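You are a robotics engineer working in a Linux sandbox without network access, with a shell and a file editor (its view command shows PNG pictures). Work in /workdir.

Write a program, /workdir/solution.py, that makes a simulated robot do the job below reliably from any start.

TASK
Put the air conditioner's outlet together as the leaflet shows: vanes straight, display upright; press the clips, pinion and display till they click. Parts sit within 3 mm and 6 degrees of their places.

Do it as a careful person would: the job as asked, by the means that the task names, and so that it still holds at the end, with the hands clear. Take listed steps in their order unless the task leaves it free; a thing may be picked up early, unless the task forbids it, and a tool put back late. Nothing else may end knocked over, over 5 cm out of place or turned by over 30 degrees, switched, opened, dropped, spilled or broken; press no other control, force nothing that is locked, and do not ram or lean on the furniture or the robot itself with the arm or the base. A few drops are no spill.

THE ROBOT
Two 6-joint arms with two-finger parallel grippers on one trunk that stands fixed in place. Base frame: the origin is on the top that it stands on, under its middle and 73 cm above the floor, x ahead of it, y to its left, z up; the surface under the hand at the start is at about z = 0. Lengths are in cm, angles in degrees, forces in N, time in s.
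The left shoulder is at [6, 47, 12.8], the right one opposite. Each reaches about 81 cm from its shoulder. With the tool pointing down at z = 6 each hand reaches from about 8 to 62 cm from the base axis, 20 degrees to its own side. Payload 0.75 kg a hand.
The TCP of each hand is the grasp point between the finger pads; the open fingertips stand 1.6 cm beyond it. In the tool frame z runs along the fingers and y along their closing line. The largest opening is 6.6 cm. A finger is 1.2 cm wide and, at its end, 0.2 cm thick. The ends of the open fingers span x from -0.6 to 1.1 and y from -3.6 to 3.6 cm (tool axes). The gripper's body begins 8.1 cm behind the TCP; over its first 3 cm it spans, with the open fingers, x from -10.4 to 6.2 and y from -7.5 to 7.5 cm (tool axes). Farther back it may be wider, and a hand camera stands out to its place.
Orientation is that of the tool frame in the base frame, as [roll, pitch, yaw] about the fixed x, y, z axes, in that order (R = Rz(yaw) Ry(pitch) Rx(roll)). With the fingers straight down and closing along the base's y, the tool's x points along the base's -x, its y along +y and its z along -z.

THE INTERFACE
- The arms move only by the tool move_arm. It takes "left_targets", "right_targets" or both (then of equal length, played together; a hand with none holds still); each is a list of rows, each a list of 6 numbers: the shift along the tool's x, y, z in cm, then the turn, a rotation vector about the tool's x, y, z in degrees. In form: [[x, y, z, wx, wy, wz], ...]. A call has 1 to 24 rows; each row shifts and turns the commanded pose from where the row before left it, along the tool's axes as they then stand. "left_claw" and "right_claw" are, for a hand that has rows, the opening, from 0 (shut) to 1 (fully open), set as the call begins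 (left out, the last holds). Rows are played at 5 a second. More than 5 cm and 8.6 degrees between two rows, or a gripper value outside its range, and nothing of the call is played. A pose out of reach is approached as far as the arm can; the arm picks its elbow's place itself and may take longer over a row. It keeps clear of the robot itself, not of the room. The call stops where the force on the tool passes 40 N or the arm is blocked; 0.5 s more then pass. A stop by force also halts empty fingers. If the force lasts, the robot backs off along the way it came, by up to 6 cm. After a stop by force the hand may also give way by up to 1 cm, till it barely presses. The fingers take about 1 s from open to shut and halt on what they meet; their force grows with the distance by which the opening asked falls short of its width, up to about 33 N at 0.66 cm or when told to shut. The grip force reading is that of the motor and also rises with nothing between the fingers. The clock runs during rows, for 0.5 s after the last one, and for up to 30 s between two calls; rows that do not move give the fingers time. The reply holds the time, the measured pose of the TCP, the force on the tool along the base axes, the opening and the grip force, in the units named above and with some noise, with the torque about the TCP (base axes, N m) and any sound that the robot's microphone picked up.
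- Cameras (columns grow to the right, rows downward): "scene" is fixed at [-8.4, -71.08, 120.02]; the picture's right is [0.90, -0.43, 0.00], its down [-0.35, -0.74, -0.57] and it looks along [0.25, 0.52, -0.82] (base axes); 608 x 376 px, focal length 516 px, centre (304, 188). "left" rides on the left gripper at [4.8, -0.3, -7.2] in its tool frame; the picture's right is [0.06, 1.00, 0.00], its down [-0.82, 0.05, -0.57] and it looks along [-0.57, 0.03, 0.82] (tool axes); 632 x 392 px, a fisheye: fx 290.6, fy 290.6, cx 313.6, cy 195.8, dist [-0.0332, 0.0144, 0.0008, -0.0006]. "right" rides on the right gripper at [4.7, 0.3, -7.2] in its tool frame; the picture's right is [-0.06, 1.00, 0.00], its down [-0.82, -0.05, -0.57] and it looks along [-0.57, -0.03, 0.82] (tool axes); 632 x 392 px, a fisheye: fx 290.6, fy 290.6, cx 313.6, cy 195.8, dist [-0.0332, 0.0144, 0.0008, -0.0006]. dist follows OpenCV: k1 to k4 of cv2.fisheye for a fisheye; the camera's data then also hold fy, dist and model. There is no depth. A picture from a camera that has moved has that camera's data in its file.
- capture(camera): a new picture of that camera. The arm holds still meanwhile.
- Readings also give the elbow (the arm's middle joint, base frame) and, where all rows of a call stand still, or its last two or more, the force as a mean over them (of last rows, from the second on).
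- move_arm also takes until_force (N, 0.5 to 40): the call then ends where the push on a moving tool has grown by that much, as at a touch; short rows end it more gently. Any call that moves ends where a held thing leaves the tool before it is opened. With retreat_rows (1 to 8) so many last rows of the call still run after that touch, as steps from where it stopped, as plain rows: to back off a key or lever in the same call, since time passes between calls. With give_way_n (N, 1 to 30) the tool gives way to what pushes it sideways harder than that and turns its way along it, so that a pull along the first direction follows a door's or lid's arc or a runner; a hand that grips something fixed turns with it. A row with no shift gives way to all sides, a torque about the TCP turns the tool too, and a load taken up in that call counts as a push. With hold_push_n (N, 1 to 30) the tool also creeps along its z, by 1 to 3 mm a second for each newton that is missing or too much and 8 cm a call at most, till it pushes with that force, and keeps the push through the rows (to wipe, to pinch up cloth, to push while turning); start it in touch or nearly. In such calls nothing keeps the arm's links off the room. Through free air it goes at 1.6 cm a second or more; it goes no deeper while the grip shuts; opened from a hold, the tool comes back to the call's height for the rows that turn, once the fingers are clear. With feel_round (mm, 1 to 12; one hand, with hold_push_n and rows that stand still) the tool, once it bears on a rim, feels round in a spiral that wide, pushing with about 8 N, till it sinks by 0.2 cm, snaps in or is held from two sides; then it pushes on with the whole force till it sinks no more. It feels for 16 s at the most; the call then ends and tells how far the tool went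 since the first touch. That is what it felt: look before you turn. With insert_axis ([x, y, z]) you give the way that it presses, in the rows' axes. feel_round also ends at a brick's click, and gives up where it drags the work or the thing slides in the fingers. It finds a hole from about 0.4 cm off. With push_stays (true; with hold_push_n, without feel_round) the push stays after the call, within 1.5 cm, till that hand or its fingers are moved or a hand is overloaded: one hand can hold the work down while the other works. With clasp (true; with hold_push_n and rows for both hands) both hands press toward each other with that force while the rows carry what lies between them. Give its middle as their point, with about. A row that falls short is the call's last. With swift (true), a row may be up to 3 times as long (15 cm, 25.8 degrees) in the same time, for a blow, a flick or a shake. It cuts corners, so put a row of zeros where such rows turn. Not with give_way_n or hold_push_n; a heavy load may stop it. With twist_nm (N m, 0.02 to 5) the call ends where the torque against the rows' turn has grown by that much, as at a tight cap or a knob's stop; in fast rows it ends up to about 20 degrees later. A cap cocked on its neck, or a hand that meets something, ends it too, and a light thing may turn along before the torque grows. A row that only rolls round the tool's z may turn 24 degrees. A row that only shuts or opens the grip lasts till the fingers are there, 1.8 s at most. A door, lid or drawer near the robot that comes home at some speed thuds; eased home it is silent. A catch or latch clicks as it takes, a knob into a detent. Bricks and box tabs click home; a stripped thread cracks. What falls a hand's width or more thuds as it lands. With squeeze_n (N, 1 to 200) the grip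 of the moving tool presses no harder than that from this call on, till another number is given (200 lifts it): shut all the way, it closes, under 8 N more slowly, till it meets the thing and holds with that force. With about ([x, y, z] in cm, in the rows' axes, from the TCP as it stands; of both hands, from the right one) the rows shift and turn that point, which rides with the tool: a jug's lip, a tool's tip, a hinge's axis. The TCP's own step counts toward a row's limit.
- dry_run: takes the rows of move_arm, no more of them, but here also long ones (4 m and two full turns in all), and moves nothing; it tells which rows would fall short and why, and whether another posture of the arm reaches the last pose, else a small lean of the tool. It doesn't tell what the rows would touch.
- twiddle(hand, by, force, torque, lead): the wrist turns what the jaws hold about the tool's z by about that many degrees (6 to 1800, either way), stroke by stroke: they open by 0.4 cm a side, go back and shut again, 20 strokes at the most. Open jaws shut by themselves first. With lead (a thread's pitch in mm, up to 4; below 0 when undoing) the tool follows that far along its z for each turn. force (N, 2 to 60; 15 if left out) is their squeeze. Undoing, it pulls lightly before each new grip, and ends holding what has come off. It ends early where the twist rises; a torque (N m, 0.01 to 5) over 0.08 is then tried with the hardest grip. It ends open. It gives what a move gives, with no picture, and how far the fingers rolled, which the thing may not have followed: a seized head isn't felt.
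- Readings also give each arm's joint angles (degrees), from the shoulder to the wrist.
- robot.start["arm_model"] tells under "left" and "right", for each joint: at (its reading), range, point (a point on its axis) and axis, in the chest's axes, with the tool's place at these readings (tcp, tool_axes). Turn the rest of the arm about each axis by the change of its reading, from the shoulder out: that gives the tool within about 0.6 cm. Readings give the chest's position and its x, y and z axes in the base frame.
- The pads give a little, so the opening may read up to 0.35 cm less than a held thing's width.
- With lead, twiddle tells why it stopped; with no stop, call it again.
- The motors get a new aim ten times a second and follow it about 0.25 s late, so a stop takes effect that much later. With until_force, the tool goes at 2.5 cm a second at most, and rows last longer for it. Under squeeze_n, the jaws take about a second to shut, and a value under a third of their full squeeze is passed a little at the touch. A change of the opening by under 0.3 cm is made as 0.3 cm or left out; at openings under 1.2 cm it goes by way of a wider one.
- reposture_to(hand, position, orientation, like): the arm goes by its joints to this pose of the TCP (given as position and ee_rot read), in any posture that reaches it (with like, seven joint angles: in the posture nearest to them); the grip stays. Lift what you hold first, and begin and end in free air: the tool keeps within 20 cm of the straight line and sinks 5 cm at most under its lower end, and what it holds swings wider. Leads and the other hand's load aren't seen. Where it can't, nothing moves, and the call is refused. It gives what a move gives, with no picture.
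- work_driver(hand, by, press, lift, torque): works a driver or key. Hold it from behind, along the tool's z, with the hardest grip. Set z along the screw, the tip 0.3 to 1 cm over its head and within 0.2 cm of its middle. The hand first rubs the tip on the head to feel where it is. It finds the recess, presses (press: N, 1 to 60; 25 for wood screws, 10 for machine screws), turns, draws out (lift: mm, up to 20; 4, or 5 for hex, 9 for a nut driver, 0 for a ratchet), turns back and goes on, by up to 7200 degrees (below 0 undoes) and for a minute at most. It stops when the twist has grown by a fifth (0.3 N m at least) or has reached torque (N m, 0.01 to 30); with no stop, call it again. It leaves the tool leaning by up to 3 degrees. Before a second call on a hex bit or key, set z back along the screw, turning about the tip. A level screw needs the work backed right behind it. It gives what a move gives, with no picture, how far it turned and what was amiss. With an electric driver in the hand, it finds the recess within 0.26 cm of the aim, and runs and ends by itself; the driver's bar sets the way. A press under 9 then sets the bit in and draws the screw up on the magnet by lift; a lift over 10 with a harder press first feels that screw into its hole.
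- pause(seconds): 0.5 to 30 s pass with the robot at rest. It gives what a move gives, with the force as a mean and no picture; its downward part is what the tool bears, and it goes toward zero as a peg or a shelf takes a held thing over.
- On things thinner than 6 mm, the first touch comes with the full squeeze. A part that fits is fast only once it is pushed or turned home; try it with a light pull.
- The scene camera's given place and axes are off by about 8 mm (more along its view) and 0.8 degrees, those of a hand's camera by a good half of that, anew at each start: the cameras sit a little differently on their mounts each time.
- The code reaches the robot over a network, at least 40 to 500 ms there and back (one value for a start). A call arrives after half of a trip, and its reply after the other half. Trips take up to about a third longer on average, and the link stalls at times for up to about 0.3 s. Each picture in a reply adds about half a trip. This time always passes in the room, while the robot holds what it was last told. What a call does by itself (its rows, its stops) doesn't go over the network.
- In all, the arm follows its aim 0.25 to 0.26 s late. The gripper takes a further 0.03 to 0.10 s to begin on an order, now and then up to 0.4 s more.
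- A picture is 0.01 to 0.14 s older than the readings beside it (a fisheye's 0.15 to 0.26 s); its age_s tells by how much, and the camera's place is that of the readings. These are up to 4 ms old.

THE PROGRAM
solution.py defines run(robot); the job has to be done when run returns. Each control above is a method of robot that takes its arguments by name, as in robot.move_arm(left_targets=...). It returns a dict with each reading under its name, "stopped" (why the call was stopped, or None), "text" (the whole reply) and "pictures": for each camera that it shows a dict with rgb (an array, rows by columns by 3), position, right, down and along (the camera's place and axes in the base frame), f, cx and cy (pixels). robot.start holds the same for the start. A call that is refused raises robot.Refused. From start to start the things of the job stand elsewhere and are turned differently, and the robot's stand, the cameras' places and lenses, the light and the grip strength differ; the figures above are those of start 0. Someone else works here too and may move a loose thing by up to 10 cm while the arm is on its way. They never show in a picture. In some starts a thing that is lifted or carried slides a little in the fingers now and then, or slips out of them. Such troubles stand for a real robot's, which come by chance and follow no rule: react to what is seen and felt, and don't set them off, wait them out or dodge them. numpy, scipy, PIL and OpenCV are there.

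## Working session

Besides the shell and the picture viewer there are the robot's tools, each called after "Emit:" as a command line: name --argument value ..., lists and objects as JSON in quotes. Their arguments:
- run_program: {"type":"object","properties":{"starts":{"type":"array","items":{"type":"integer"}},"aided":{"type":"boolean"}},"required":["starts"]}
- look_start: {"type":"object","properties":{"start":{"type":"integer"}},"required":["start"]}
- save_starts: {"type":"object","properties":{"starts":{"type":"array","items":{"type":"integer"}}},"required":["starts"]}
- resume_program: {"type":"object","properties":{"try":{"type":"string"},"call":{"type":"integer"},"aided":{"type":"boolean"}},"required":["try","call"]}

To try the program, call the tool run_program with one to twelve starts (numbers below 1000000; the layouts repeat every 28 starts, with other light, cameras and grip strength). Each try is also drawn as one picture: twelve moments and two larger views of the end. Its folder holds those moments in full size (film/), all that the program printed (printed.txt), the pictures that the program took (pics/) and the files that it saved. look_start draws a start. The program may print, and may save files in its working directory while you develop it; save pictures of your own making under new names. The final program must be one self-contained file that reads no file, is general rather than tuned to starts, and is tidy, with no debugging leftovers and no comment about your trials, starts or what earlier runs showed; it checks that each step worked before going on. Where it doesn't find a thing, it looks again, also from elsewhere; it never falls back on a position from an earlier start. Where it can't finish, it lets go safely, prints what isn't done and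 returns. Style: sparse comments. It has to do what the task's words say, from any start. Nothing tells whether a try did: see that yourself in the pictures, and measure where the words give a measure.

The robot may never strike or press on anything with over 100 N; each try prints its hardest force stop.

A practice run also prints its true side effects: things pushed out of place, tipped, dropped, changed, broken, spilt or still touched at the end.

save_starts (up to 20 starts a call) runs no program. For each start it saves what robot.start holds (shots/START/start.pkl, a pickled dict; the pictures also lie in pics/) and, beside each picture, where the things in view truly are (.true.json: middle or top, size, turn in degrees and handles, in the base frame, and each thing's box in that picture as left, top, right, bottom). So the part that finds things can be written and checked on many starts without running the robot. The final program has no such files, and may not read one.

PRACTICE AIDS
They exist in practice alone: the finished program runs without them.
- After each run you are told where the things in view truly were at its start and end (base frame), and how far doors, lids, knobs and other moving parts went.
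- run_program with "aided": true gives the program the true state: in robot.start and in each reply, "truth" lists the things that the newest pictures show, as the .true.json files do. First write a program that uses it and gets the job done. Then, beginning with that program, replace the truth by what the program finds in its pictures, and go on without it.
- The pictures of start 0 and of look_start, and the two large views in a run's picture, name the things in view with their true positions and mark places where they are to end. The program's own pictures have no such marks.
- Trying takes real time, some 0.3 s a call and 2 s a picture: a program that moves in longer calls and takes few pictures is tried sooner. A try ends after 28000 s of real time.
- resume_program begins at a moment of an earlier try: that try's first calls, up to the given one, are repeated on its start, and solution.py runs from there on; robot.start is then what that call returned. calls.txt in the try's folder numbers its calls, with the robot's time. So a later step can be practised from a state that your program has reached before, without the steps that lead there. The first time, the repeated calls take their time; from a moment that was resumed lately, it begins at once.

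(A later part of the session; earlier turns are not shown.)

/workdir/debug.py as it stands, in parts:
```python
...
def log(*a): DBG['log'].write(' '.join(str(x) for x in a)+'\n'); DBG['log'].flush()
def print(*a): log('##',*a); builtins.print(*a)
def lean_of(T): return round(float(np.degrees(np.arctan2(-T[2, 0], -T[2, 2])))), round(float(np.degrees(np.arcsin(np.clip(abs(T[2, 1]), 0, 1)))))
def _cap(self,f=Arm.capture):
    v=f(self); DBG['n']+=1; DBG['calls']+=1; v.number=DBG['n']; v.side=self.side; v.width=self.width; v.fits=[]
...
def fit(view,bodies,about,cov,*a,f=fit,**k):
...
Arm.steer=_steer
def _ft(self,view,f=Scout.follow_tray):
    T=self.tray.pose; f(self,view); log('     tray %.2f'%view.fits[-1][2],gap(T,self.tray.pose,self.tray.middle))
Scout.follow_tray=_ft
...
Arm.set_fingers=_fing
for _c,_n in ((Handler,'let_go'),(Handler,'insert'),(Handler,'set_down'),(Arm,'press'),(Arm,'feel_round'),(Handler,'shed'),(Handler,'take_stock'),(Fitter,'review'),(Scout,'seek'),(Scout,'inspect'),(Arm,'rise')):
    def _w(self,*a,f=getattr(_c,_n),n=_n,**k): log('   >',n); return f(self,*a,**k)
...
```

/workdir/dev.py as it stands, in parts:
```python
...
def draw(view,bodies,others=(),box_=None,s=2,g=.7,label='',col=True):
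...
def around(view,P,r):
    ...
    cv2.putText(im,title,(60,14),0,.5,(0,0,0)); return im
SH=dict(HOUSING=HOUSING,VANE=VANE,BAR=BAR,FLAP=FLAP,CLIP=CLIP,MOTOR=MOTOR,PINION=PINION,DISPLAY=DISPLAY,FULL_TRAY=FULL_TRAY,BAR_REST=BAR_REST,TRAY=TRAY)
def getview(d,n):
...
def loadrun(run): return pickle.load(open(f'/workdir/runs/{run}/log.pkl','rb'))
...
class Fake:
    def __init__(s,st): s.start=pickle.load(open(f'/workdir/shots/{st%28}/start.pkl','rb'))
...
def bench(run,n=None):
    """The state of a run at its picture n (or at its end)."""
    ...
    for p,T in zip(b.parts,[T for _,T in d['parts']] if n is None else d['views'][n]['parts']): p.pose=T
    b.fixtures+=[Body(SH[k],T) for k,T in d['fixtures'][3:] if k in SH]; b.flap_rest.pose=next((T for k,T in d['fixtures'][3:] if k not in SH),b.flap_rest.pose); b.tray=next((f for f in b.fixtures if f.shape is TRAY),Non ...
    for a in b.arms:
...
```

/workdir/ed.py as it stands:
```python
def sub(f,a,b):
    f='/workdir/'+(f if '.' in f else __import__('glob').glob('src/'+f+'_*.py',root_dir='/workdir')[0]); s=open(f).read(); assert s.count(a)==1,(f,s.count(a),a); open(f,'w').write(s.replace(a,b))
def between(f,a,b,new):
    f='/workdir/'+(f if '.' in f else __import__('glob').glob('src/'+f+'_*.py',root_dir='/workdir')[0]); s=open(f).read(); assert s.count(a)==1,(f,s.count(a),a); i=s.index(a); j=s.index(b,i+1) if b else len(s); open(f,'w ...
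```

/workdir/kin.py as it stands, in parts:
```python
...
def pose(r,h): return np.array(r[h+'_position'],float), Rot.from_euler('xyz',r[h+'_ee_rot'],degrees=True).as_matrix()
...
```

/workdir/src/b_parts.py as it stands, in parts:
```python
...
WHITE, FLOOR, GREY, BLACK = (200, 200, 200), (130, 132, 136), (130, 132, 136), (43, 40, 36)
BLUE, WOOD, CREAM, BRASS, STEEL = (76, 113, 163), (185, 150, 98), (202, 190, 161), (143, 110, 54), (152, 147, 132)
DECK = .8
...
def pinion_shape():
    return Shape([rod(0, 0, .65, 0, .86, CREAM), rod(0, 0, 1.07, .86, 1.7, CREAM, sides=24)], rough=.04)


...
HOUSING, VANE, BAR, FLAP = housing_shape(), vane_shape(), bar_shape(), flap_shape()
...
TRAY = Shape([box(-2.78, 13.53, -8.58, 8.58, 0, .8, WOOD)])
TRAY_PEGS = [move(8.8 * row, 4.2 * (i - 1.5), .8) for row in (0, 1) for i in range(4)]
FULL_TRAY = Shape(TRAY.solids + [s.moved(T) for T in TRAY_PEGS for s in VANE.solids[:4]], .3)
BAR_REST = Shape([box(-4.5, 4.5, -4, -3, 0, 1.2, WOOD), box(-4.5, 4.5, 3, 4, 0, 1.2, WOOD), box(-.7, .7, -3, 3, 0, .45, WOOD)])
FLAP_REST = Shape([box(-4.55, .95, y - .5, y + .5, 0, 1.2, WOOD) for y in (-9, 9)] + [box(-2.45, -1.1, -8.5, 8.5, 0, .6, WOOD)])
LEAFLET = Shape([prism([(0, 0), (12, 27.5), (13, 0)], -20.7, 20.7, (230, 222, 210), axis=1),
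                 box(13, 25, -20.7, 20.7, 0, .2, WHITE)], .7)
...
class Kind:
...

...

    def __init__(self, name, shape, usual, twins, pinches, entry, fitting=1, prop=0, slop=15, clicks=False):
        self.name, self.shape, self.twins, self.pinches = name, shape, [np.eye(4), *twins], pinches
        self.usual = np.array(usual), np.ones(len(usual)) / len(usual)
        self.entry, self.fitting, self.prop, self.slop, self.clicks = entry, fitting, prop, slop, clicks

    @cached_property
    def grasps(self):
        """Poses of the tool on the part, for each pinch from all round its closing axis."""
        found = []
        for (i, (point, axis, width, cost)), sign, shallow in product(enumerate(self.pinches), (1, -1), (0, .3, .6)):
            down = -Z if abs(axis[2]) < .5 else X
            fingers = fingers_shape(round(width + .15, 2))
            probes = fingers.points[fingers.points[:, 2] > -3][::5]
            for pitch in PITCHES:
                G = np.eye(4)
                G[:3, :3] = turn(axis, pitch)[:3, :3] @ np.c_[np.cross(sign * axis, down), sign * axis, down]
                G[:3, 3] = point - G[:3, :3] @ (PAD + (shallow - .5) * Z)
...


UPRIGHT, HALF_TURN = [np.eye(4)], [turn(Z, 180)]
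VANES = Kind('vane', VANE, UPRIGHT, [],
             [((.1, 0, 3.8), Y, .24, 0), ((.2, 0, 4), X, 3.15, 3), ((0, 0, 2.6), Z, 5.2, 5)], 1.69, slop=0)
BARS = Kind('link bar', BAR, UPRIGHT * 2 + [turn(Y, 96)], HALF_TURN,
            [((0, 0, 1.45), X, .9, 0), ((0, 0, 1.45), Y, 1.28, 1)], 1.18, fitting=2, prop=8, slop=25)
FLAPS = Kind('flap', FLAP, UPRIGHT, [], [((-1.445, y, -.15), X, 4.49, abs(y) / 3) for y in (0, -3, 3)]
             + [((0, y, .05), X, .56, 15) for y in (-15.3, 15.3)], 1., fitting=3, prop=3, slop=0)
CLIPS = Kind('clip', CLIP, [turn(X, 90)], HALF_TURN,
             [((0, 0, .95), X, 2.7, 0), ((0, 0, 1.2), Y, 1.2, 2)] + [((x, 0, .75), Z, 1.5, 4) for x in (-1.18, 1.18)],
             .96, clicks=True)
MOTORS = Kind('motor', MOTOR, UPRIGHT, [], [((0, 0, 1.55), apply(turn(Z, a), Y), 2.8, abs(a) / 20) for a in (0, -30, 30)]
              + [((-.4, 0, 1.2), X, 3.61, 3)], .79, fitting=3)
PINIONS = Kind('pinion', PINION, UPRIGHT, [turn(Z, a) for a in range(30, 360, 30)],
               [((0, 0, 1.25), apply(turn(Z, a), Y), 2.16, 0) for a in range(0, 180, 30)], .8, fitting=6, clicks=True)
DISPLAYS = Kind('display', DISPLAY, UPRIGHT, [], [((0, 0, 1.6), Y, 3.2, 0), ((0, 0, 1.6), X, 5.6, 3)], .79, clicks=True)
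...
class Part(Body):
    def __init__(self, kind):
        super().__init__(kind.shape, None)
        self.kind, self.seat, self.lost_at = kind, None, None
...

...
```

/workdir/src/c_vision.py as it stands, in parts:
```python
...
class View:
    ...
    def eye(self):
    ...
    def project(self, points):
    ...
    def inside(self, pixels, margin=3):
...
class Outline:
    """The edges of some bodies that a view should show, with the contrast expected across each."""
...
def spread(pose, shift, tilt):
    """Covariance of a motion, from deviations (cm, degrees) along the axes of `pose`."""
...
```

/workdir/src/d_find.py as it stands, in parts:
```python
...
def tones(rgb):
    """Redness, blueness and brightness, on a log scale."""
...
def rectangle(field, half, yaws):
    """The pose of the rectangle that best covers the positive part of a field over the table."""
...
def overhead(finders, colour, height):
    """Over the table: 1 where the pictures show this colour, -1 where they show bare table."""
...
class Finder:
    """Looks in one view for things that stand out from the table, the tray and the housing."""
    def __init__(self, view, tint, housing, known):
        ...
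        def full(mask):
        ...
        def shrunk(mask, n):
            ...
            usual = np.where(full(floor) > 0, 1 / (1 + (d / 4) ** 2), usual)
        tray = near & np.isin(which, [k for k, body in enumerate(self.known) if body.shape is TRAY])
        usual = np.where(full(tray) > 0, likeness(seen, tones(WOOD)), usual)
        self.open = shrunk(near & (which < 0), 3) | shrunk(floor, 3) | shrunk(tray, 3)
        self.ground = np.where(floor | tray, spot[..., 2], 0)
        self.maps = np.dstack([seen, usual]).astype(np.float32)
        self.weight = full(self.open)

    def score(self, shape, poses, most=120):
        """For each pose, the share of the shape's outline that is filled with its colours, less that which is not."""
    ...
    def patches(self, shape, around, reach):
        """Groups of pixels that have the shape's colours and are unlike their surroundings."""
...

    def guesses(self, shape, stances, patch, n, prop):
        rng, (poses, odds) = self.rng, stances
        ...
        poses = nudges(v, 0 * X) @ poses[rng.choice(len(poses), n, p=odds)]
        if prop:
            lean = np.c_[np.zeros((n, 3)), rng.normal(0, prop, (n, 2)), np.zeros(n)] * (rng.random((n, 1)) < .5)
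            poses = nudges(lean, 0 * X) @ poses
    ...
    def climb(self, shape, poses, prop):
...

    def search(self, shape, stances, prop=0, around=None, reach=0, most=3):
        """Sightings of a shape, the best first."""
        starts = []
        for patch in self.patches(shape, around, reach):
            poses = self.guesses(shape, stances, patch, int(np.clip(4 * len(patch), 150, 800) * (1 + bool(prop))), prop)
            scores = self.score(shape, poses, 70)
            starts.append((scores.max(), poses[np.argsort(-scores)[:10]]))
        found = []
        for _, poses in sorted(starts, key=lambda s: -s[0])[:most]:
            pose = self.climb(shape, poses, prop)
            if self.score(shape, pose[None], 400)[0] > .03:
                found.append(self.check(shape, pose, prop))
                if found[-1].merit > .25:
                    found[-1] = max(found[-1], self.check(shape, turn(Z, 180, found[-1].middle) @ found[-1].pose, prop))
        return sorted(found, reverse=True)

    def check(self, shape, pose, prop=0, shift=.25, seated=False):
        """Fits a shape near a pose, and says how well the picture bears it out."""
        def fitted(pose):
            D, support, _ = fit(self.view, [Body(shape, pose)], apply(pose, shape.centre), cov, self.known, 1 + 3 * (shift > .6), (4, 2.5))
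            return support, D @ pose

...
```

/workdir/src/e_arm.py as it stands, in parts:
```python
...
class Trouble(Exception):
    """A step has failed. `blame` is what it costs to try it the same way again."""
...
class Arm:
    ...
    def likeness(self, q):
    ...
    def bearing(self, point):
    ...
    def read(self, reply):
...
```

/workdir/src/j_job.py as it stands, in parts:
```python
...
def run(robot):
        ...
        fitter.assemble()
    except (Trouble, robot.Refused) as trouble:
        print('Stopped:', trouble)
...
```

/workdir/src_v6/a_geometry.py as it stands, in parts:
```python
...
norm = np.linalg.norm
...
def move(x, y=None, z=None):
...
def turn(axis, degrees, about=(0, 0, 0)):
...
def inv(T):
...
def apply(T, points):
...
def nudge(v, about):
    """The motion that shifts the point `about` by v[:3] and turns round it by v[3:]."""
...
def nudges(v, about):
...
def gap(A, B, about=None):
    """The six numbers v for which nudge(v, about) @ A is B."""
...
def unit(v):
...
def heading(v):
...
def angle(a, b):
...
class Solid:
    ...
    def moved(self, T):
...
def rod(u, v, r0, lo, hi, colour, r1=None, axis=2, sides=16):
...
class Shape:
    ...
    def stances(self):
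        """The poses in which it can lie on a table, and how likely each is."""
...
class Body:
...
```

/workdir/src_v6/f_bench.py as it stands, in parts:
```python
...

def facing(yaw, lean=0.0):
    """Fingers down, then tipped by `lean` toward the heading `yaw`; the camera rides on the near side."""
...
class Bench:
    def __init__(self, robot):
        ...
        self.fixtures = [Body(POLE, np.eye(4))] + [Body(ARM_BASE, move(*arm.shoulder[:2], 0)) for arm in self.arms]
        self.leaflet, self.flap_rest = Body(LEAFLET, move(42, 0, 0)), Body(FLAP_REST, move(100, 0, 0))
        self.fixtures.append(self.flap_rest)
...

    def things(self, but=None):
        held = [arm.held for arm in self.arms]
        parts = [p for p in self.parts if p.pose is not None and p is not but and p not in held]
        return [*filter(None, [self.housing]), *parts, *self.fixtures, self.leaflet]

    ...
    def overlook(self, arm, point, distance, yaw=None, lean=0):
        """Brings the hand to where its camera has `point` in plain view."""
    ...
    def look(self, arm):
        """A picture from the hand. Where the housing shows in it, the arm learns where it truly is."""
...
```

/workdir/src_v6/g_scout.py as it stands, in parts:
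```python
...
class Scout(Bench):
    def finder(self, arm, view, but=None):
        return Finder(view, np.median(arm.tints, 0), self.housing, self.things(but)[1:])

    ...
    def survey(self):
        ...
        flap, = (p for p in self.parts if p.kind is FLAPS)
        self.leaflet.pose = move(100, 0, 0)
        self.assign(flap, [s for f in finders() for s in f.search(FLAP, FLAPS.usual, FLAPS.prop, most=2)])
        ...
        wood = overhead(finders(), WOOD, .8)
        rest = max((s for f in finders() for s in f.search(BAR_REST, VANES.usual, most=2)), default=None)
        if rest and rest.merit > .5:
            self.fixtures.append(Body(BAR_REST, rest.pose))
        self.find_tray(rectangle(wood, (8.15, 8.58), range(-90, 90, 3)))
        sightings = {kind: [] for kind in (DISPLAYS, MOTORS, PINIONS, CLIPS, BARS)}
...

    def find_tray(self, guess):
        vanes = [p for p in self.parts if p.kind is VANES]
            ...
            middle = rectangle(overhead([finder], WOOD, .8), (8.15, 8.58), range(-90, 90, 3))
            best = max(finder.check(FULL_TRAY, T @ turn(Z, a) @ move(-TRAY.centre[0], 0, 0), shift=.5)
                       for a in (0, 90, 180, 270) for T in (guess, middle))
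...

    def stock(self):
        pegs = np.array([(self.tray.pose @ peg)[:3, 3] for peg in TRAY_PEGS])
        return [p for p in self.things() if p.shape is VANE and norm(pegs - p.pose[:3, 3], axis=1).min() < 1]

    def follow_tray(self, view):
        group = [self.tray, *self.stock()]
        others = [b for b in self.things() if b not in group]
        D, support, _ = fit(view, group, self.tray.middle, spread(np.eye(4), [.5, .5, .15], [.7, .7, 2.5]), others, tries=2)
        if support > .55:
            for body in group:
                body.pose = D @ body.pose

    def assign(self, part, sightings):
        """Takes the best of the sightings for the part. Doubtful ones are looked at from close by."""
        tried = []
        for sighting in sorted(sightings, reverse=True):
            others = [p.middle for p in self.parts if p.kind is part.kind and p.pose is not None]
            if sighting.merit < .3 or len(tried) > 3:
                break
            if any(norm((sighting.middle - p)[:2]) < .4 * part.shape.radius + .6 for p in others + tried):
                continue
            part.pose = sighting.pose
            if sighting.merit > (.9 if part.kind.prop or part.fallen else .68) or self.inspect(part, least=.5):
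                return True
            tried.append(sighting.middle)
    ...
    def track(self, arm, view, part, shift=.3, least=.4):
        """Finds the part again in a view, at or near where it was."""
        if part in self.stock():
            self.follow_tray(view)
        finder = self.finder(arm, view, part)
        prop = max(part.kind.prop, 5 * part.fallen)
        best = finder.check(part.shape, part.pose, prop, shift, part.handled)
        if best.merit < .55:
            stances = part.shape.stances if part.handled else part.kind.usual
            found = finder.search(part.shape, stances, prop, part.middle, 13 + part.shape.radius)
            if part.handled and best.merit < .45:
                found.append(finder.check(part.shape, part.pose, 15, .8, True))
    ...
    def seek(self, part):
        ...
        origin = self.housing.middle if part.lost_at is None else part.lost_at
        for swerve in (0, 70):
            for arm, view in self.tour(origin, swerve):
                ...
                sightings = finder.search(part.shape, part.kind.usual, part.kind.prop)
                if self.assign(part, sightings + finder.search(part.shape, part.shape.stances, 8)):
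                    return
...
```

```bash
cd /workdir && export OMP_NUM_THREADS=1 OPENBLAS_NUM_THREADS=1 && cat > tmp/e3.py <<'E'
from ed import *
between('g',"    def stock(self):","    def assign(",'''    def stock(self):
        pegs = [(self.tray.pose @ peg)[:3, 3] for peg in TRAY_PEGS if self.tray]
        return [p for p in self.things() if p.shape is VANE and any(norm(peg - p.pose[:3, 3]) < 1 for peg in pegs)]

    def follow_tray(self, arm, view):
        """Finds the tray with its vanes again, also where it has been pushed away."""
        def fitted(T):
            cov = spread(np.eye(4), [.5, .5, .15], [.7, .7, 2.5])
            D, support, _ = fit(view, [Body(b.shape, T @ b.pose) for b in group], apply(T, self.tray.middle), cov, others, tries=2)
            return support, D @ T

        group = [self.tray, *self.stock()]
        others = [b for b in self.things() if b not in group]
        support, D = fitted(np.eye(4))
        if support < .55:
            wood = overhead([self.finder(arm, view, *group)], WOOD, .8)
            middle = rectangle(wood, TRAY_HALF, heading(self.tray.pose[:3, 0]) + np.arange(-42, 43, 3))
            support, D = fitted(middle @ move(-TRAY.centre * X) @ inv(self.tray.pose))
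        if support > .55:
            for body in group:
                body.pose = D @ body.pose

''')
sub('g',"self.follow_tray(view)","self.follow_tray(arm, view)")
sub('g',"""    def finder(self, arm, view, but=None):
        return Finder(view, np.median(arm.tints, 0), self.housing, self.things(but)[1:])""","""    def finder(self, arm, view, *but):
        return Finder(view, np.median(arm.tints, 0), self.housing, self.things(*but)[1:])""")
sub('f',"""    def things(self, but=None):
        held = [arm.held for arm in self.arms]
        parts = [p for p in self.parts if p.pose is not None and p is not but and p not in held]
        return [*filter(None, [self.housing]), *parts, *self.fixtures, self.leaflet]""","""    def things(self, *but):
        but = [None, *but, *(arm.held for arm in self.arms)]
        return [b for b in (self.housing, *self.parts, *self.fixtures, self.leaflet) if b not in but and b.pose is not None]""")
s=open('src/g_scout.py').read().replace("(8.15, 8.58)","TRAY_HALF").replace("move(-TRAY.centre[0], 0, 0)","move(-TRAY.centre * X)"); open('src/g_scout.py','w').write(s)
sub('b',"TRAY_PEGS = ","TRAY_HALF = (TRAY.hi - TRAY.centre)[:2]\nTRAY_PEGS = ")
sub('j',"    except (Trouble, robot.Refused) as trouble:","    except Exception as trouble:")
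sub('debug.py',"""def _ft(self,view,f=Scout.follow_tray):
    T=self.tray.pose; f(self,view);""","""def _ft(self,arm,view,f=Scout.follow_tray):
    T=self.tray.pose; f(self,arm,view);""")
sub('debug.py',"def print(*a): log('##',*a); builtins.print(*a)","""def print(*a):
    log('##',*a); builtins.print(*a)
    if a[0]=='Stopped:': log(traceback.format_exc())""")
E
python3 tmp/e3.py && cat > tmp/t1.py <<'E'
exec(open('dev.py').read())
ims=[]
for run,ns,kind,P in (('029_start78',[169,187,188],MOTORS,(30.1,-24.3,1.1)),('029_start81',[60,68],VANES,(36.5,8.2,.6)),('029_start86',range(84,112),VANES,(17.4,30.2,3.5)),('029_start82',[218,219,241],MOTORS,(28,-27,1)),('029_start82',[254,263,265,266],PINIONS,(32,-16,1.7))):
  for n in ns:
    b,d=bench(run,n); v=getview(d,n); arm=getattr(b,v.side)
    if not v.inside(v.project(np.array(P,float)),10) or norm(v.eye-P)>36: continue
    part=[p for p in b.parts if p.kind is kind and (p.pose is None or norm(p.middle-P)<5.5 and (kind is not VANES or p.pose[2,2]<.9))]
    f=b.finder(arm,v,*part); t=time.time()
    S=sorted(f.search(kind.shape,kind.usual,kind.prop)+f.search(kind.shape,kind.shape.stances,8),reverse=True)
    print(run,n,'%.1fs'%(time.time()-t),[(round(s.merit,2),s.middle.round(1).tolist(),round(angle(s.pose[:3,2],Z))) for s in S[:3]])
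    ims.append(draw(v,[Body(kind.shape,s.pose) for s in S[:1]],v.covers,around(v,np.array(P),60),s=2.5,label='%s %d'%(run[-2:],n)))
montage(ims,5,'tmp/m.png')
E
python3 tmp/t1.py
```

```text
029_start78 169 0.7s [(np.float64(0.26), [30.2, -23.5, 1.4], 0), (np.float64(0.23), [31.9, -14.9, 2.5], 92), (np.float64(0.16), [30.8, -23.5, 0.6], 147)]
029_start78 188 0.9s [(np.float64(0.3), [30.1, -24.1, 1.5], 1), (np.float64(0.19), [25.3, 3.4, 2.9], 127), (np.float64(0.16), [30.7, -23.7, 0.7], 152)]
029_start81 60 0.4s [(np.float64(0.21), [37.6, 8.5, 0.1], 99), (np.float64(0.19), [37.0, 9.1, 1.8], 93), (np.float64(0.15), [34.9, 10.4, 3.6], 0)]
029_start81 68 0.6s [(np.float64(0.5), [36.7, 8.6, 0.7], 97), (np.float64(0.2), [36.8, 8.7, 2.0], 95), (np.float64(0.16), [36.7, 8.0, 2.7], 0)]
029_start86 89 0.7s [(np.float64(0.56), [22.9, -1.4, 3.3], 113), (np.float64(0.43), [23.0, -1.8, 3.2], 108), (np.float64(0.42), [25.4, -6.7, 3.5], 0)]
029_start86 96 0.4s [(np.float64(0.7), [17.9, 30.2, 3.6], 0), (np.float64(0.26), [18.2, 30.0, 3.2], 65)]
029_start86 104 0.4s [(np.float64(0.3), [21.1, 11.2, 3.5], 0), (np.float64(0.12), [9.5, 39.6, 2.7], 0), (np.float64(0.12), [9.9, 39.6, 0.8], 90)]
029_start82 218 0.7s [(np.float64(0.63), [26.6, -26.6, 1.4], 0), (np.float64(0.6), [26.6, -26.6, 1.4], 0), (np.float64(0.16), [22.1, -44.5, 2.3], 16)]
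029_start82 219 1.1s [(np.float64(0.8), [26.5, -27.1, 1.4], 1), (np.float64(0.8), [26.5, -27.1, 1.3], 1), (np.float64(0.09), [25.9, -18.1, 3.1], 135)]
029_start82 241 1.0s [(np.float64(0.86), [31.1, -26.9, 1.4], 1), (np.float64(0.84), [31.1, -26.9, 1.4], 1), (np.float64(0.82), [31.1, -26.9, 1.4], 0)]
029_start82 254 0.3s [(np.float64(0.56), [31.8, -16.0, 1.6], 0), (np.float64(0.24), [32.3, -15.4, 2.1], 91)]
029_start82 263 0.4s [(np.float64(0.61), [31.9, -16.1, 1.6], 0), (np.float64(0.61), [32.2, -16.0, 1.9], 63), (np.float64(0.08), [26.3, 3.7, 2.5], 105)]
029_start82 265 0.3s [(np.float64(0.53), [31.7, -16.0, 1.7], 0), (np.float64(0.39), [31.8, -15.8, 1.6], 75)]
029_start82 266 0.3s [(np.float64(0.32), [31.7, -15.9, 1.7], 0), (np.float64(0.28), [31.9, -15.3, 2.0], 101)]
```

View /workdir/tmp/m.png

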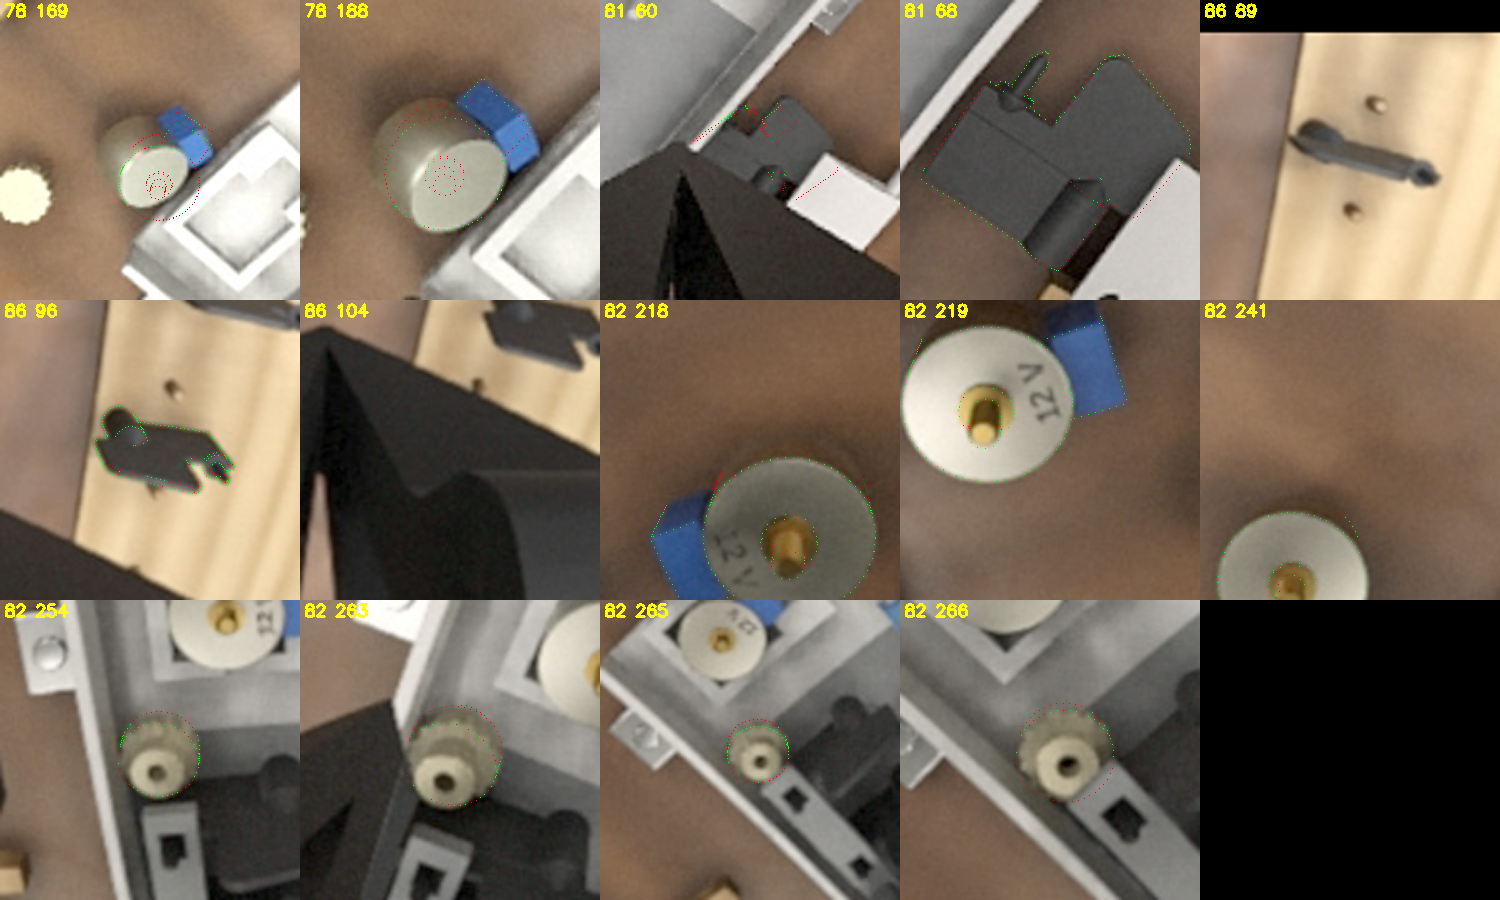

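```bash
cd /workdir && export OMP_NUM_THREADS=1 OPENBLAS_NUM_THREADS=1 && python3 -c "
exec(open('dev.py').read())
for k in (VANES,BARS,FLAPS,CLIPS,MOTORS,PINIONS,DISPLAYS):
    P,o=k.shape.stances
    print(k.name,len(P),' '.join('(%d,%d:%.2f)'%(angle(p[2,:3],Z),heading(p[2,:3]),x) for p,x in zip(P,o)))
"
```

```text
vane 8 (71,0:0.06) (166,0:0.09) (0,53:0.22) (89,92:0.21) (89,-92:0.21) (145,180:0.06) (116,180:0.04) (89,180:0.10)
link bar 6 (95,0:0.21) (160,90:0.14) (0,53:0.23) (179,-126:0.06) (160,-90:0.14) (95,180:0.21)
flap 2 (170,0:0.44) (2,0:0.56)
clip 6 (89,0:0.13) (89,90:0.20) (0,53:0.17) (179,-126:0.17) (89,-90:0.20) (89,180:0.13)
motor 15 (89,0:0.09) (147,0:0.08) (89,71:0.10) (89,-71:0.10) (138,63:0.07) (138,-63:0.07) (0,53:0.16) (138,157:0.03) (138,-157:0.03) (138,172:0.03) (138,-172:0.03) (89,157:0.05) (89,-157:0.05) (89,172:0.05) (89,-172:0.05)
pinion 66 (89,7:0.01) (89,-7:0.01) (89,22:0.01) (89,-22:0.01) (64,7:0.01) (64,-7:0.01) (63,11:0.01) (63,-11:0.01) (64,22:0.01) (64,-22:0.01) (89,37:0.01) (89,-37:0.01) (63,33:0.01) (63,-33:0.01) (64,37:0.01) (64,-37:0.01) (89,52:0.01) (89,-52:0.01) (64,52:0.01) (64,-52:0.01) (63,56:0.01) (63,-56:0.01) (89,67:0.01) (89,-67:0.01) (64,67:0.01) (64,-67:0.01) (63,78:0.01) (63,-78:0.01) (89,82:0.01) (89,-82:0.01) (64,82:0.01) (64,-82:0.01) (0,53:0.03) (179,-126:0.06) (64,97:0.01) (64,-97:0.01) (89,97:0.01) (89,-97:0.01) (63,101:0.01) (63,-101:0.01) (64,112:0.01) (64,-112:0.01) (89,112:0.01) (89,-112:0.01) (63,123:0.01) (63,-123:0.01) (64,127:0.01) (64,-127:0.01) (89,127:0.01) (89,-127:0.01) (64,142:0.01) (64,-142:0.01) (63,146:0.01) (63,-146:0.01) (89,142:0.01) (89,-142:0.01) (64,157:0.01) (64,-157:0.01) (63,168:0.01) (63,-168:0.01) (64,172:0.01) (64,-172:0.01) (89,157:0.01) (89,-157:0.01) (89,172:0.01) (89,-172:0.01)
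display 6 (89,0:0.13) (89,90:0.17) (0,53:0.21) (89,-90:0.17) (179,180:0.19) (89,180:0.13)
```

```bash
cd /workdir && export OMP_NUM_THREADS=1 OPENBLAS_NUM_THREADS=1 && cat > tmp/e4.py <<'E'
from ed import *
between('d',"    def guesses(self","        if prop:\n",'''    def guesses(self, shape, stance, patch, n, prop):
        rng = self.rng
        poses = nudges(np.c_[np.zeros((n, 5)), rng.uniform(-180, 180, n)], 0 * X) @ stance
''')
between('d',"    def search(self","    def check(self",'''    def search(self, shape, stances, prop=0, around=None, reach=0, most=3):
        """Sightings of a shape that lies in any of these stances, the best first."""
        def start(patch, stance):
            n = np.clip(4 * len(patch), 150, 800) * (1 + bool(prop)) / len(stances) ** .5
            poses = self.guesses(shape, stance, patch, int(n), prop)
            scores = self.score(shape, poses, 70)
            return scores.max(), poses[np.argsort(-scores)[:10]]

        starts = [sorted((start(patch, stance) for stance in stances), key=lambda s: -s[0])
                  for patch in self.patches(shape, around, reach)]
        found = []
        for ranked in sorted(starts, key=lambda r: -r[0][0])[:most]:
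            for _, poses in ranked[:6]:
                pose = self.climb(shape, poses, prop)
                if self.score(shape, pose[None], 400)[0] > .03:
                    found.append(self.check(shape, pose, prop))
                    if found[-1].merit > .25:
                        found[-1] = max(found[-1], self.check(shape, turn(Z, 180, found[-1].middle) @ found[-1].pose, prop))
        return sorted(found, reverse=True)

''')
sub('b',"        self.usual = np.array(usual), np.ones(len(usual)) / len(usual)\n","        self.usual = usual\n")
sub('b',"UPRIGHT * 2 + [turn(Y, 96)]","UPRIGHT + [turn(Y, 96)]")
sub('b',"    @cached_property\n    def grasps(self):",'''    @cached_property
    def any_way(self):
        """The stances that differ from each other."""
        found = []
        for stance in self.shape.stances[0]:
            if all(angle((stance @ twin)[2, :3], other[2, :3]) > 20 for twin in self.twins for other in found):
                found.append(stance)
        return found

    @cached_property
    def grasps(self):''')
sub('b',"    return Shape([rod(0, 0, .65, 0, .86, CREAM), rod(0, 0, 1.07, .86, 1.7, CREAM, sides=24)], rough=.04)",
"""    return Shape([rod(0, 0, .25, 0, .01, BLACK), rod(0, 0, .65, .005, .86, CREAM), rod(0, 0, 1.07, .86, 1.7, CREAM, sides=24)],
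                 rough=.04)""")
sub('g',"        if best.merit < .55:\n            stances = part.shape.stances if","        if best.merit < (.75 if part.fallen else .55):\n            stances = part.kind.any_way if")
sub('g',"finder.search(part.shape, part.shape.stances, 8)","finder.search(part.shape, part.kind.any_way, 8)")
sub('g',"f.search(BAR_REST, VANES.usual, most=2)","f.search(BAR_REST, UPRIGHT, most=2)")
sub('tmp/t1.py',"kind.shape.stances","kind.any_way")
sub('tmp/t1.py',"round(s.merit,2)","round(float(s.merit),2)")
E
python3 tmp/e4.py && python3 tmp/t1.py;  python3 -c "
exec(open('dev.py').read())
for k in (VANES,BARS,FLAPS,CLIPS,MOTORS,PINIONS,DISPLAYS):
    print(k.name,len(k.shape.stances[0]),' '.join('(%d,%d)'%(angle(p[2,:3],Z),heading(p[2,:3])) for p in k.any_way))
"
```

```text
029_start78 169 3.3s [(0.44, [30.2, -23.5, 1.2], 147), (0.29, [30.1, -24.1, 1.4], 0), (0.27, [29.3, -23.6, 1.6], 153)]
029_start78 188 3.6s [(0.34, [30.2, -24.6, 0.8], 141), (0.34, [26.0, 4.3, 2.8], 119), (0.33, [30.8, -23.5, 1.1], 142)]
029_start81 60 1.1s [(0.35, [37.9, 8.4, 0.6], 99), (0.24, [36.2, 8.9, 1.9], 95), (0.23, [34.8, 10.1, 3.9], 31)]
029_start81 68 1.7s [(0.38, [36.4, 8.8, 1.2], 114), (0.34, [36.4, 8.8, 1.3], 102), (0.26, [36.2, 8.3, 1.9], 73)]
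029_start86 89 1.2s [(0.47, [17.9, 30.2, 3.6], 0), (0.44, [17.9, 30.3, 3.6], 10), (0.35, [23.0, -1.6, 3.2], 151)]
029_start86 96 0.7s [(0.71, [17.9, 30.2, 3.6], 0), (0.69, [17.9, 30.3, 3.7], 1), (0.31, [17.7, 30.5, 2.7], 163)]
029_start86 104 0.8s [(0.42, [23.4, 6.3, 3.5], 0), (0.31, [23.6, 5.5, 3.2], 72), (0.19, [9.9, 40.7, 3.0], 94)]
029_start82 218 1.1s [(0.54, [26.6, -26.6, 1.4], 0), (0.22, [26.6, -27.5, 1.0], 155), (0.21, [26.1, -27.1, 1.1], 138)]
029_start82 219 1.7s [(0.8, [26.5, -27.1, 1.3], 1), (0.79, [26.5, -27.1, 1.3], 2), (0.16, [25.5, -15.4, 2.5], 133)]
029_start82 241 2.6s [(0.87, [31.1, -26.9, 1.4], 1), (0.86, [31.1, -26.9, 1.4], 1), (0.81, [31.1, -26.9, 1.4], 0)]
029_start82 254 0.7s [(0.58, [31.9, -15.4, 1.0], 176), (0.56, [31.7, -16.0, 1.6], 0), (0.44, [32.0, -15.7, 0.8], 18)]
029_start82 263 0.7s [(0.72, [31.8, -15.5, 1.5], 172), (0.63, [31.9, -16.1, 1.6], 0), (0.57, [31.8, -15.8, 1.9], 88)]
029_start82 265 0.7s [(0.68, [31.9, -15.7, 1.6], 169), (0.56, [31.8, -15.9, 1.5], 7), (0.54, [31.7, -15.9, 1.6], 0)]
029_start82 266 0.5s [(0.47, [31.9, -15.6, 0.9], 173), (0.34, [31.6, -15.2, 1.6], 71), (0.25, [32.1, -15.4, 1.7], 0)]
vane 8 (71,0) (166,0) (0,53) (89,92) (89,-92) (145,180) (116,180) (89,180)
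link bar 6 (95,0) (160,90) (0,53)
flap 2 (170,0) (2,0)
clip 6 (89,0) (89,90) (0,53) (179,-126)
motor 15 (89,0) (147,0) (89,71) (89,-71) (138,63) (138,-63) (0,53) (138,157) (138,-157) (89,157) (89,-157)
pinion 66 (89,7) (64,7) (0,53) (179,-126)
display 6 (89,0) (89,90) (0,53) (89,-90) (179,180) (89,180)
```

View /workdir/tmp/m.png

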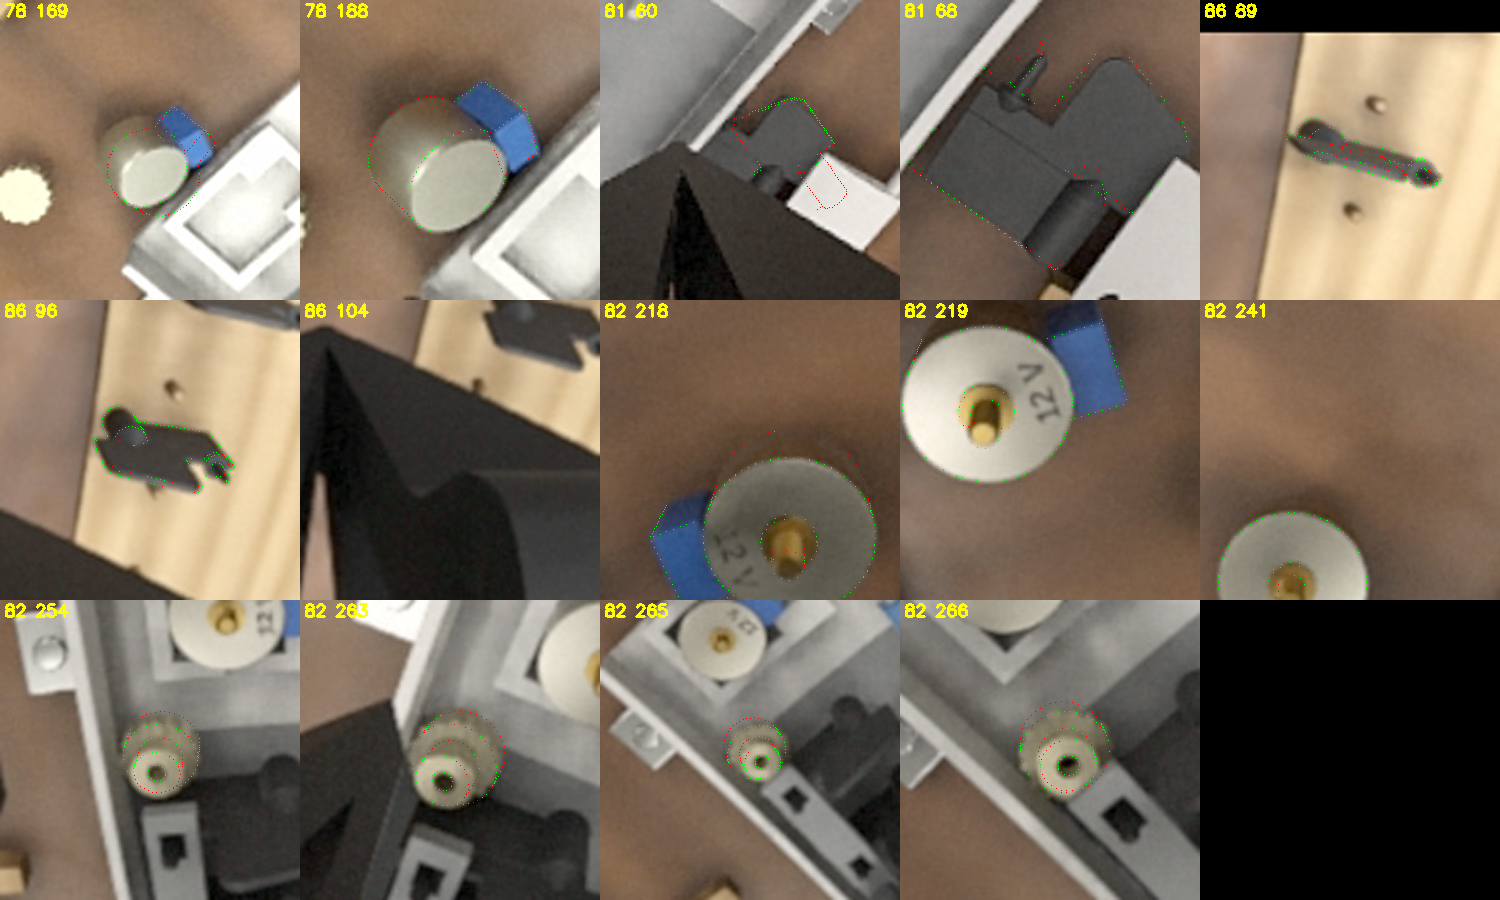

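```bash
cd /workdir && export OMP_NUM_THREADS=1 OPENBLAS_NUM_THREADS=1 && cat > tmp/e5.py <<'E'
from ed import *
between('d',"        tray = near & np.isin","        self.maps =",'''        tray = near & np.isin(which, [k for k, body in enumerate(self.known) if body.shape is TRAY])
        deck = near & (which == 0) & (abs(spot[..., 2] - DECK) < .005)
        white = np.dstack([seen[..., :2], np.minimum(seen[..., 2] + .4, tones(WHITE)[2])])
        usual = np.select([full(tray) > 0, full(deck) > 0], [likeness(seen, tones(WOOD)), likeness(white, tones(WHITE))], usual)
        self.open = shrunk(near & (which < 0), 3) | shrunk(floor | deck, 3) | shrunk(tray, 3)
        self.ground = np.where(floor | deck | tray, spot[..., 2], 0)
''')
sub('d',"    def check(self",'''    def hunt(self, kind, around=None, reach=0):
        """Sightings of a part that may lie any way up, or lean on something."""
        return [s for prop in (0, 8) for s in self.search(kind.shape, kind.any_way, prop, around, reach, 2)]

    def check(self''')
between('g',"            stances = part.kind.any_way if","            if part.handled and best.merit < .45:",'''            near = part.middle, 13 + part.shape.radius
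            found = finder.hunt(part.kind, *near) if part.handled else finder.search(part.shape, part.kind.usual, prop, *near)
''')
sub('g',"finder.search(part.shape, part.kind.any_way, 8)","finder.hunt(part.kind)")
sub('tmp/t1.py',"f.search(kind.shape,kind.any_way,8)","f.hunt(kind)")
E
python3 tmp/e5.py && python3 tmp/t1.py; cat > tmp/t2.py <<'E'
exec(open('dev.py').read())
rng=np.random.default_rng(0)
for run in ('028_start62','028_start73','029_start82'):
    d=loadrun(run); ns=[l['n'] for l in d['views'] if any(f[0]=='TRAY' for f in l['fits'])]+[l['n'] for l in d['views'] if any(f[0]=='FULL_TRAY' for f in l['fits'])]
    out=[]
    for n in ns:
        b,_=bench(run,max(n-1,ns[-1])); v=getview(d,n); arm=getattr(b,v.side); T=b.tray.pose
        D=nudge(np.r_[7*unit(rng.normal(size=2)),0,0,0,rng.uniform(-25,25)],b.tray.middle)
        for x in [*b.stock(),b.tray]: x.pose=D@x.pose
        b.follow_tray(arm,v); g=gap(T,b.tray.pose,b.tray.middle); out.append('%d:%.1f/%.0f'%(n,norm(g[:3]),norm(g[3:])))
    print(run,*out)
E
python3 tmp/t2.py
```

```text
029_start78 169 5.4s [(0.44, [30.6, -23.5, 1.1], 139), (0.41, [30.2, -24.6, 0.8], 139), (0.4, [30.1, -24.6, 1.1], 139)]
029_start78 188 4.7s [(0.4, [26.0, 4.7, 2.6], 120), (0.37, [30.4, -23.4, 1.1], 139), (0.33, [30.1, -24.1, 1.5], 0)]
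029_start81 60 3.0s [(0.54, [36.2, 8.8, 1.4], 90), (0.44, [36.0, 9.0, 1.5], 75), (0.36, [36.4, 8.5, 0.6], 90)]
029_start81 68 2.7s [(0.53, [36.7, 8.5, 0.6], 90), (0.5, [36.7, 8.6, 0.8], 92), (0.28, [36.6, 8.9, 2.9], 146)]
029_start86 89 2.1s [(0.47, [17.9, 30.3, 3.5], 156), (0.47, [17.9, 30.2, 3.6], 0), (0.47, [17.8, 30.2, 3.7], 0)]
029_start86 96 1.9s [(0.71, [17.9, 30.2, 3.6], 0), (0.7, [17.9, 30.2, 3.6], 0), (0.68, [18.0, 30.2, 3.4], 0)]
029_start86 104 1.9s [(0.53, [21.5, 10.3, 3.5], 0), (0.42, [23.4, 6.3, 3.5], 0), (0.38, [21.9, 9.4, 3.9], 6)]
029_start82 218 2.4s [(0.59, [26.6, -26.6, 1.4], 0), (0.54, [26.6, -26.6, 1.4], 0), (0.23, [26.6, -26.1, 1.4], 139)]
029_start82 219 2.6s [(0.8, [26.5, -27.1, 1.3], 1), (0.8, [26.5, -27.1, 1.4], 1), (0.79, [26.5, -27.1, 1.3], 1)]
029_start82 241 3.7s [(0.87, [31.1, -26.9, 1.4], 2), (0.83, [31.1, -26.9, 1.4], 2), (0.83, [31.1, -26.9, 1.4], 0)]
029_start82 254 1.4s [(0.67, [31.8, -15.7, 1.7], 180), (0.65, [31.8, -15.8, 1.9], 177), (0.56, [31.7, -16.0, 1.6], 0)]
029_start82 263 1.6s [(0.77, [31.9, -15.8, 1.8], 175), (0.77, [31.9, -15.7, 1.7], 180), (0.73, [32.0, -15.7, 1.8], 64)]
029_start82 265 1.2s [(0.71, [31.9, -15.7, 1.5], 175), (0.67, [31.9, -15.7, 1.6], 180), (0.55, [31.7, -15.9, 1.7], 0)]
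029_start82 266 1.2s [(0.55, [31.8, -15.7, 1.7], 180), (0.37, [31.9, -15.7, 0.9], 160), (0.35, [32.1, -16.1, 1.8], 64)]
028_start62 58:0.1/0 63:26.1/24 68:0.0/0 73:0.1/0 79:0.1/0 91:0.1/0 96:0.1/0 101:0.0/0 54:0.0/0
028_start73 60:0.4/4 65:0.1/0 70:0.1/0 75:7.0/22 81:0.4/4 91:0.1/0 101:1.0/4 102:0.1/0 103:0.1/0 104:0.1/0 110:0.1/0 55:7.0/20
029_start82 60:8.8/0 65:7.0/7 70:0.1/1 101:0.1/0 102:0.0/0 107:0.1/0 113:0.1/0 123:0.0/0 133:0.1/0 143:0.0/0 55:0.0/0
```

```bash
cd /workdir && export OMP_NUM_THREADS=1 OPENBLAS_NUM_THREADS=1 && cat > tmp/e6.py <<'E'
from ed import *
sub('g',"""        if support > .55:
            for body in group:""","""            support = min(support, Outline(view, [Body(TRAY, D @ self.tray.pose)], others).support() - .15)
        if support > .55:
            for body in group:""")
sub('g',"    def assign(self, part, sightings):","    def assign(self, part, sightings, least=.5):")
sub('g',"self.inspect(part, least=.5):\n","self.inspect(part, least=least):\n")
sub('g',"        for swerve in (0, 70):","        for swerve, least in ((0, .5), (70, .35)):")
sub('g',"finder.hunt(part.kind)):\n","finder.hunt(part.kind), least):\n                    part.faint = least < .4\n")
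sub('tmp/t2.py',"b.follow_tray(arm,v);","T0=b.tray.pose; b.follow_tray(arm,v);")
sub('tmp/t2.py',"out.append('%d:%.1f/%.0f'%(n,norm(g[:3]),norm(g[3:])))","out.append('%d:-'%n if T0 is b.tray.pose else '%d:%.1f/%.0f'%(n,norm(g[:3]),norm(g[3:])))")
sub('tmp/t2.py',"'029_start82')","'029_start82','028_start64','028_start75')")
E
python3 tmp/e6.py && python3 tmp/t2.py
```

```text
028_start62 58:- 63:26.1/24 68:- 73:- 79:0.1/0 91:0.1/0 96:0.1/0 101:0.0/0 54:0.0/0
028_start73 60:- 65:- 70:- 75:- 81:- 91:- 101:1.0/4 102:0.1/0 103:0.1/0 104:0.1/0 110:0.1/0 55:-
029_start82 60:8.8/0 65:- 70:- 101:- 102:- 107:- 113:- 123:0.0/0 133:- 143:0.0/0 55:0.0/0
028_start64 53:- 58:- 63:- 68:- 74:- 84:0.1/1 94:0.1/0 105:0.0/0 51:0.0/0
028_start75 58:- 63:- 68:- 73:- 79:0.1/1 89:0.1/0 99:0.2/1 104:0.0/0 55:-
```

```bash
cd /workdir && grep -h "^     tray" runs/02[6-9]*/log.txt | awk '{print $2}' | sort -n | awk '{a[NR]=$1} END{print NR; for(i=1;i<=12;i++) printf "%s ",a[i]; print a[int(NR/10)],a[int(NR/2)]}'; grep -h "^     tray" runs/02[6-9]*/log.txt | tr -d '[]' | awk '{d=sqrt($3*$3+$4*$4); if(d>.6||$8>3||$8<-3) print}' | head -20
```

```text
216
0.52 0.75 0.76 0.81 0.81 0.82 0.82 0.82 0.82 0.82 0.83 0.83 0.83 0.87
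     tray 0.83 -0.69  0.7   0.03  0.25 -0.07 -3.65
```

```bash
cd /workdir && export OMP_NUM_THREADS=1 OPENBLAS_NUM_THREADS=1 && cat > tmp/e7.py <<'E'
from ed import *
between('g',"    def find_tray(self, guess):","    def assign(",'''    def stock(self):
        pegs = np.array([(self.tray.pose @ peg)[:3, 3] for peg in TRAY_PEGS])
        return [p for p in self.things() if p.shape is VANE and norm(pegs - p.pose[:3, 3], axis=1).min() < 1]

    def find_tray(self, guess):
        """Finds the tray, and with it the vanes that stand on it, near a guess at its middle."""
        stock, back, arm = self.stock(), inv(self.tray.pose), self.nearer(guess[:3, 3])
        shape = Shape(TRAY.solids + [s.moved(back @ p.pose) for p in stock for s in VANE.solids[:4]], .3)
        for swerve in (0, 50, -50):
            self.overlook(arm, guess[:3, 3], 30, arm.bearing(guess[:3, 3]) + swerve)
            finder = self.finder(arm, self.look(arm), self.tray, *stock)
            middle = rectangle(overhead([finder], WOOD, .8), TRAY_HALF, range(-90, 90, 3))
            best = max(finder.check(shape, T @ turn(Z, a) @ move(-TRAY.centre * X), shift=.5)
                       for a in (0, 90, 180, 270) for T in (guess, middle))
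            if best.merit > .45:
                for body in (self.tray, *stock):
                    body.pose = best.pose @ back @ body.pose
                return
            guess = middle
        raise Trouble('the tray of vanes was not found')

    def follow_tray(self, view):
        group = [self.tray, *self.stock()]
        cov = spread(np.eye(4), [.5, .5, .15], [.7, .7, 2.5])
        D, support, _ = fit(view, group, self.tray.middle, cov, self.things(*group), tries=2)
        if support > .6:
            for body in group:
                body.pose = D @ body.pose
        return support > .6

''')
sub('g',"""        if part in self.stock():
            self.follow_tray(arm, view)
""","""        if part in self.stock() and not self.follow_tray(view) and not part.faint:
            with suppress(Trouble):
                self.find_tray(self.tray.pose @ move(TRAY.centre * X))
""")
between('f',"        self.leaflet, self.flap_rest =","    def things(",'''        self.leaflet, self.flap_rest, self.tray = Body(LEAFLET, move(42, 0, 0)), Body(FLAP_REST, AWAY), Body(TRAY, AWAY)
        self.fixtures += [self.flap_rest, self.tray]
        self.parts = [Part(VANES, AWAY @ peg) for peg in TRAY_PEGS]
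        self.parts += map(Part, (BARS, BARS, FLAPS, CLIPS, CLIPS, MOTORS, PINIONS, DISPLAYS))
        self.mishaps = []

''')
sub('f',"def facing(","AWAY = move(120, 0, 0)\n\n\ndef facing(")
sub('g',"self.leaflet.pose = move(100, 0, 0)","self.leaflet.pose = AWAY")
sub('b',"""    def __init__(self, kind):
        super().__init__(kind.shape, None)""","""    def __init__(self, kind, pose=None):
        super().__init__(kind.shape, pose)""")
sub('b',"FULL_TRAY = Shape(TRAY.solids + [s.moved(T) for T in TRAY_PEGS for s in VANE.solids[:4]], .3)\n","")
sub('debug.py',"FULL_TRAY ","")
sub('debug.py',"""def _ft(self,arm,view,f=Scout.follow_tray):
    T=self.tray.pose; f(self,arm,view); log('     tray %.2f'%view.fits[-1][2],gap(T,self.tray.pose,self.tray.middle))""","""def _ft(self,view,f=Scout.follow_tray):
    T=self.tray.pose; r=f(self,view); log('     tray %.2f'%view.fits[-1][2],gap(T,self.tray.pose,self.tray.middle)); return r""")
sub('debug.py',"(Scout,'seek'),","(Scout,'seek'),(Scout,'find_tray'),")
sub('dev.py',"FULL_TRAY=FULL_TRAY,","FULL_TRAY=TRAY,")
sub('dev.py',"b.fixtures+=[Body(SH[k],T) for k,T in d['fixtures'][3:] if k in SH];","b.fixtures+=[Body(SH[k],T) for k,T in d['fixtures'][3:] if k=='BAR_REST'];")
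sub('dev.py',"b.tray=next((f for f in b.fixtures if f.shape is TRAY),None)","b.tray.pose=next((T for k,T in d['fixtures'] if k=='TRAY'),AWAY)")
E
python3 tmp/e7.py && grep -n "def track" -A22 src/g_scout.py
```

```text
122:    def track(self, arm, view, part, shift=.3, least=.4):
123-        """Finds the part again in a view, at or near where it was."""
124-        if part in self.stock() and not self.follow_tray(view) and not part.faint:
125-            with suppress(Trouble):
126-                self.find_tray(self.tray.pose @ move(TRAY.centre * X))
127-        finder = self.finder(arm, view, part)
128-        prop = max(part.kind.prop, 5 * part.fallen)
129-        best = finder.check(part.shape, part.pose, prop, shift, part.handled)
130-        if best.merit < (.75 if part.fallen else .55):
131-            near = part.middle, 13 + part.shape.radius
132-            found = finder.hunt(part.kind, *near) if part.handled else finder.search(part.shape, part.kind.usual, prop, *near)
133-            if part.handled and best.merit < .45:
134-                found.append(finder.check(part.shape, part.pose, 15, .8, True))
135-            best = max([best, *(s for s in found if s.merit > max(.5, best.merit + .08))])
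136-        if best.merit > least:
137-            part.pose = best.pose
138-        return best.merit > least
139-
140-    def seek(self, part):
141-        """Searches the table for a part that is not where it should be."""
142-        origin = self.housing.middle if part.lost_at is None else part.lost_at
143-        for swerve, least in ((0, .5), (70, .35)):
144-            for arm, view in self.tour(origin, swerve):
```

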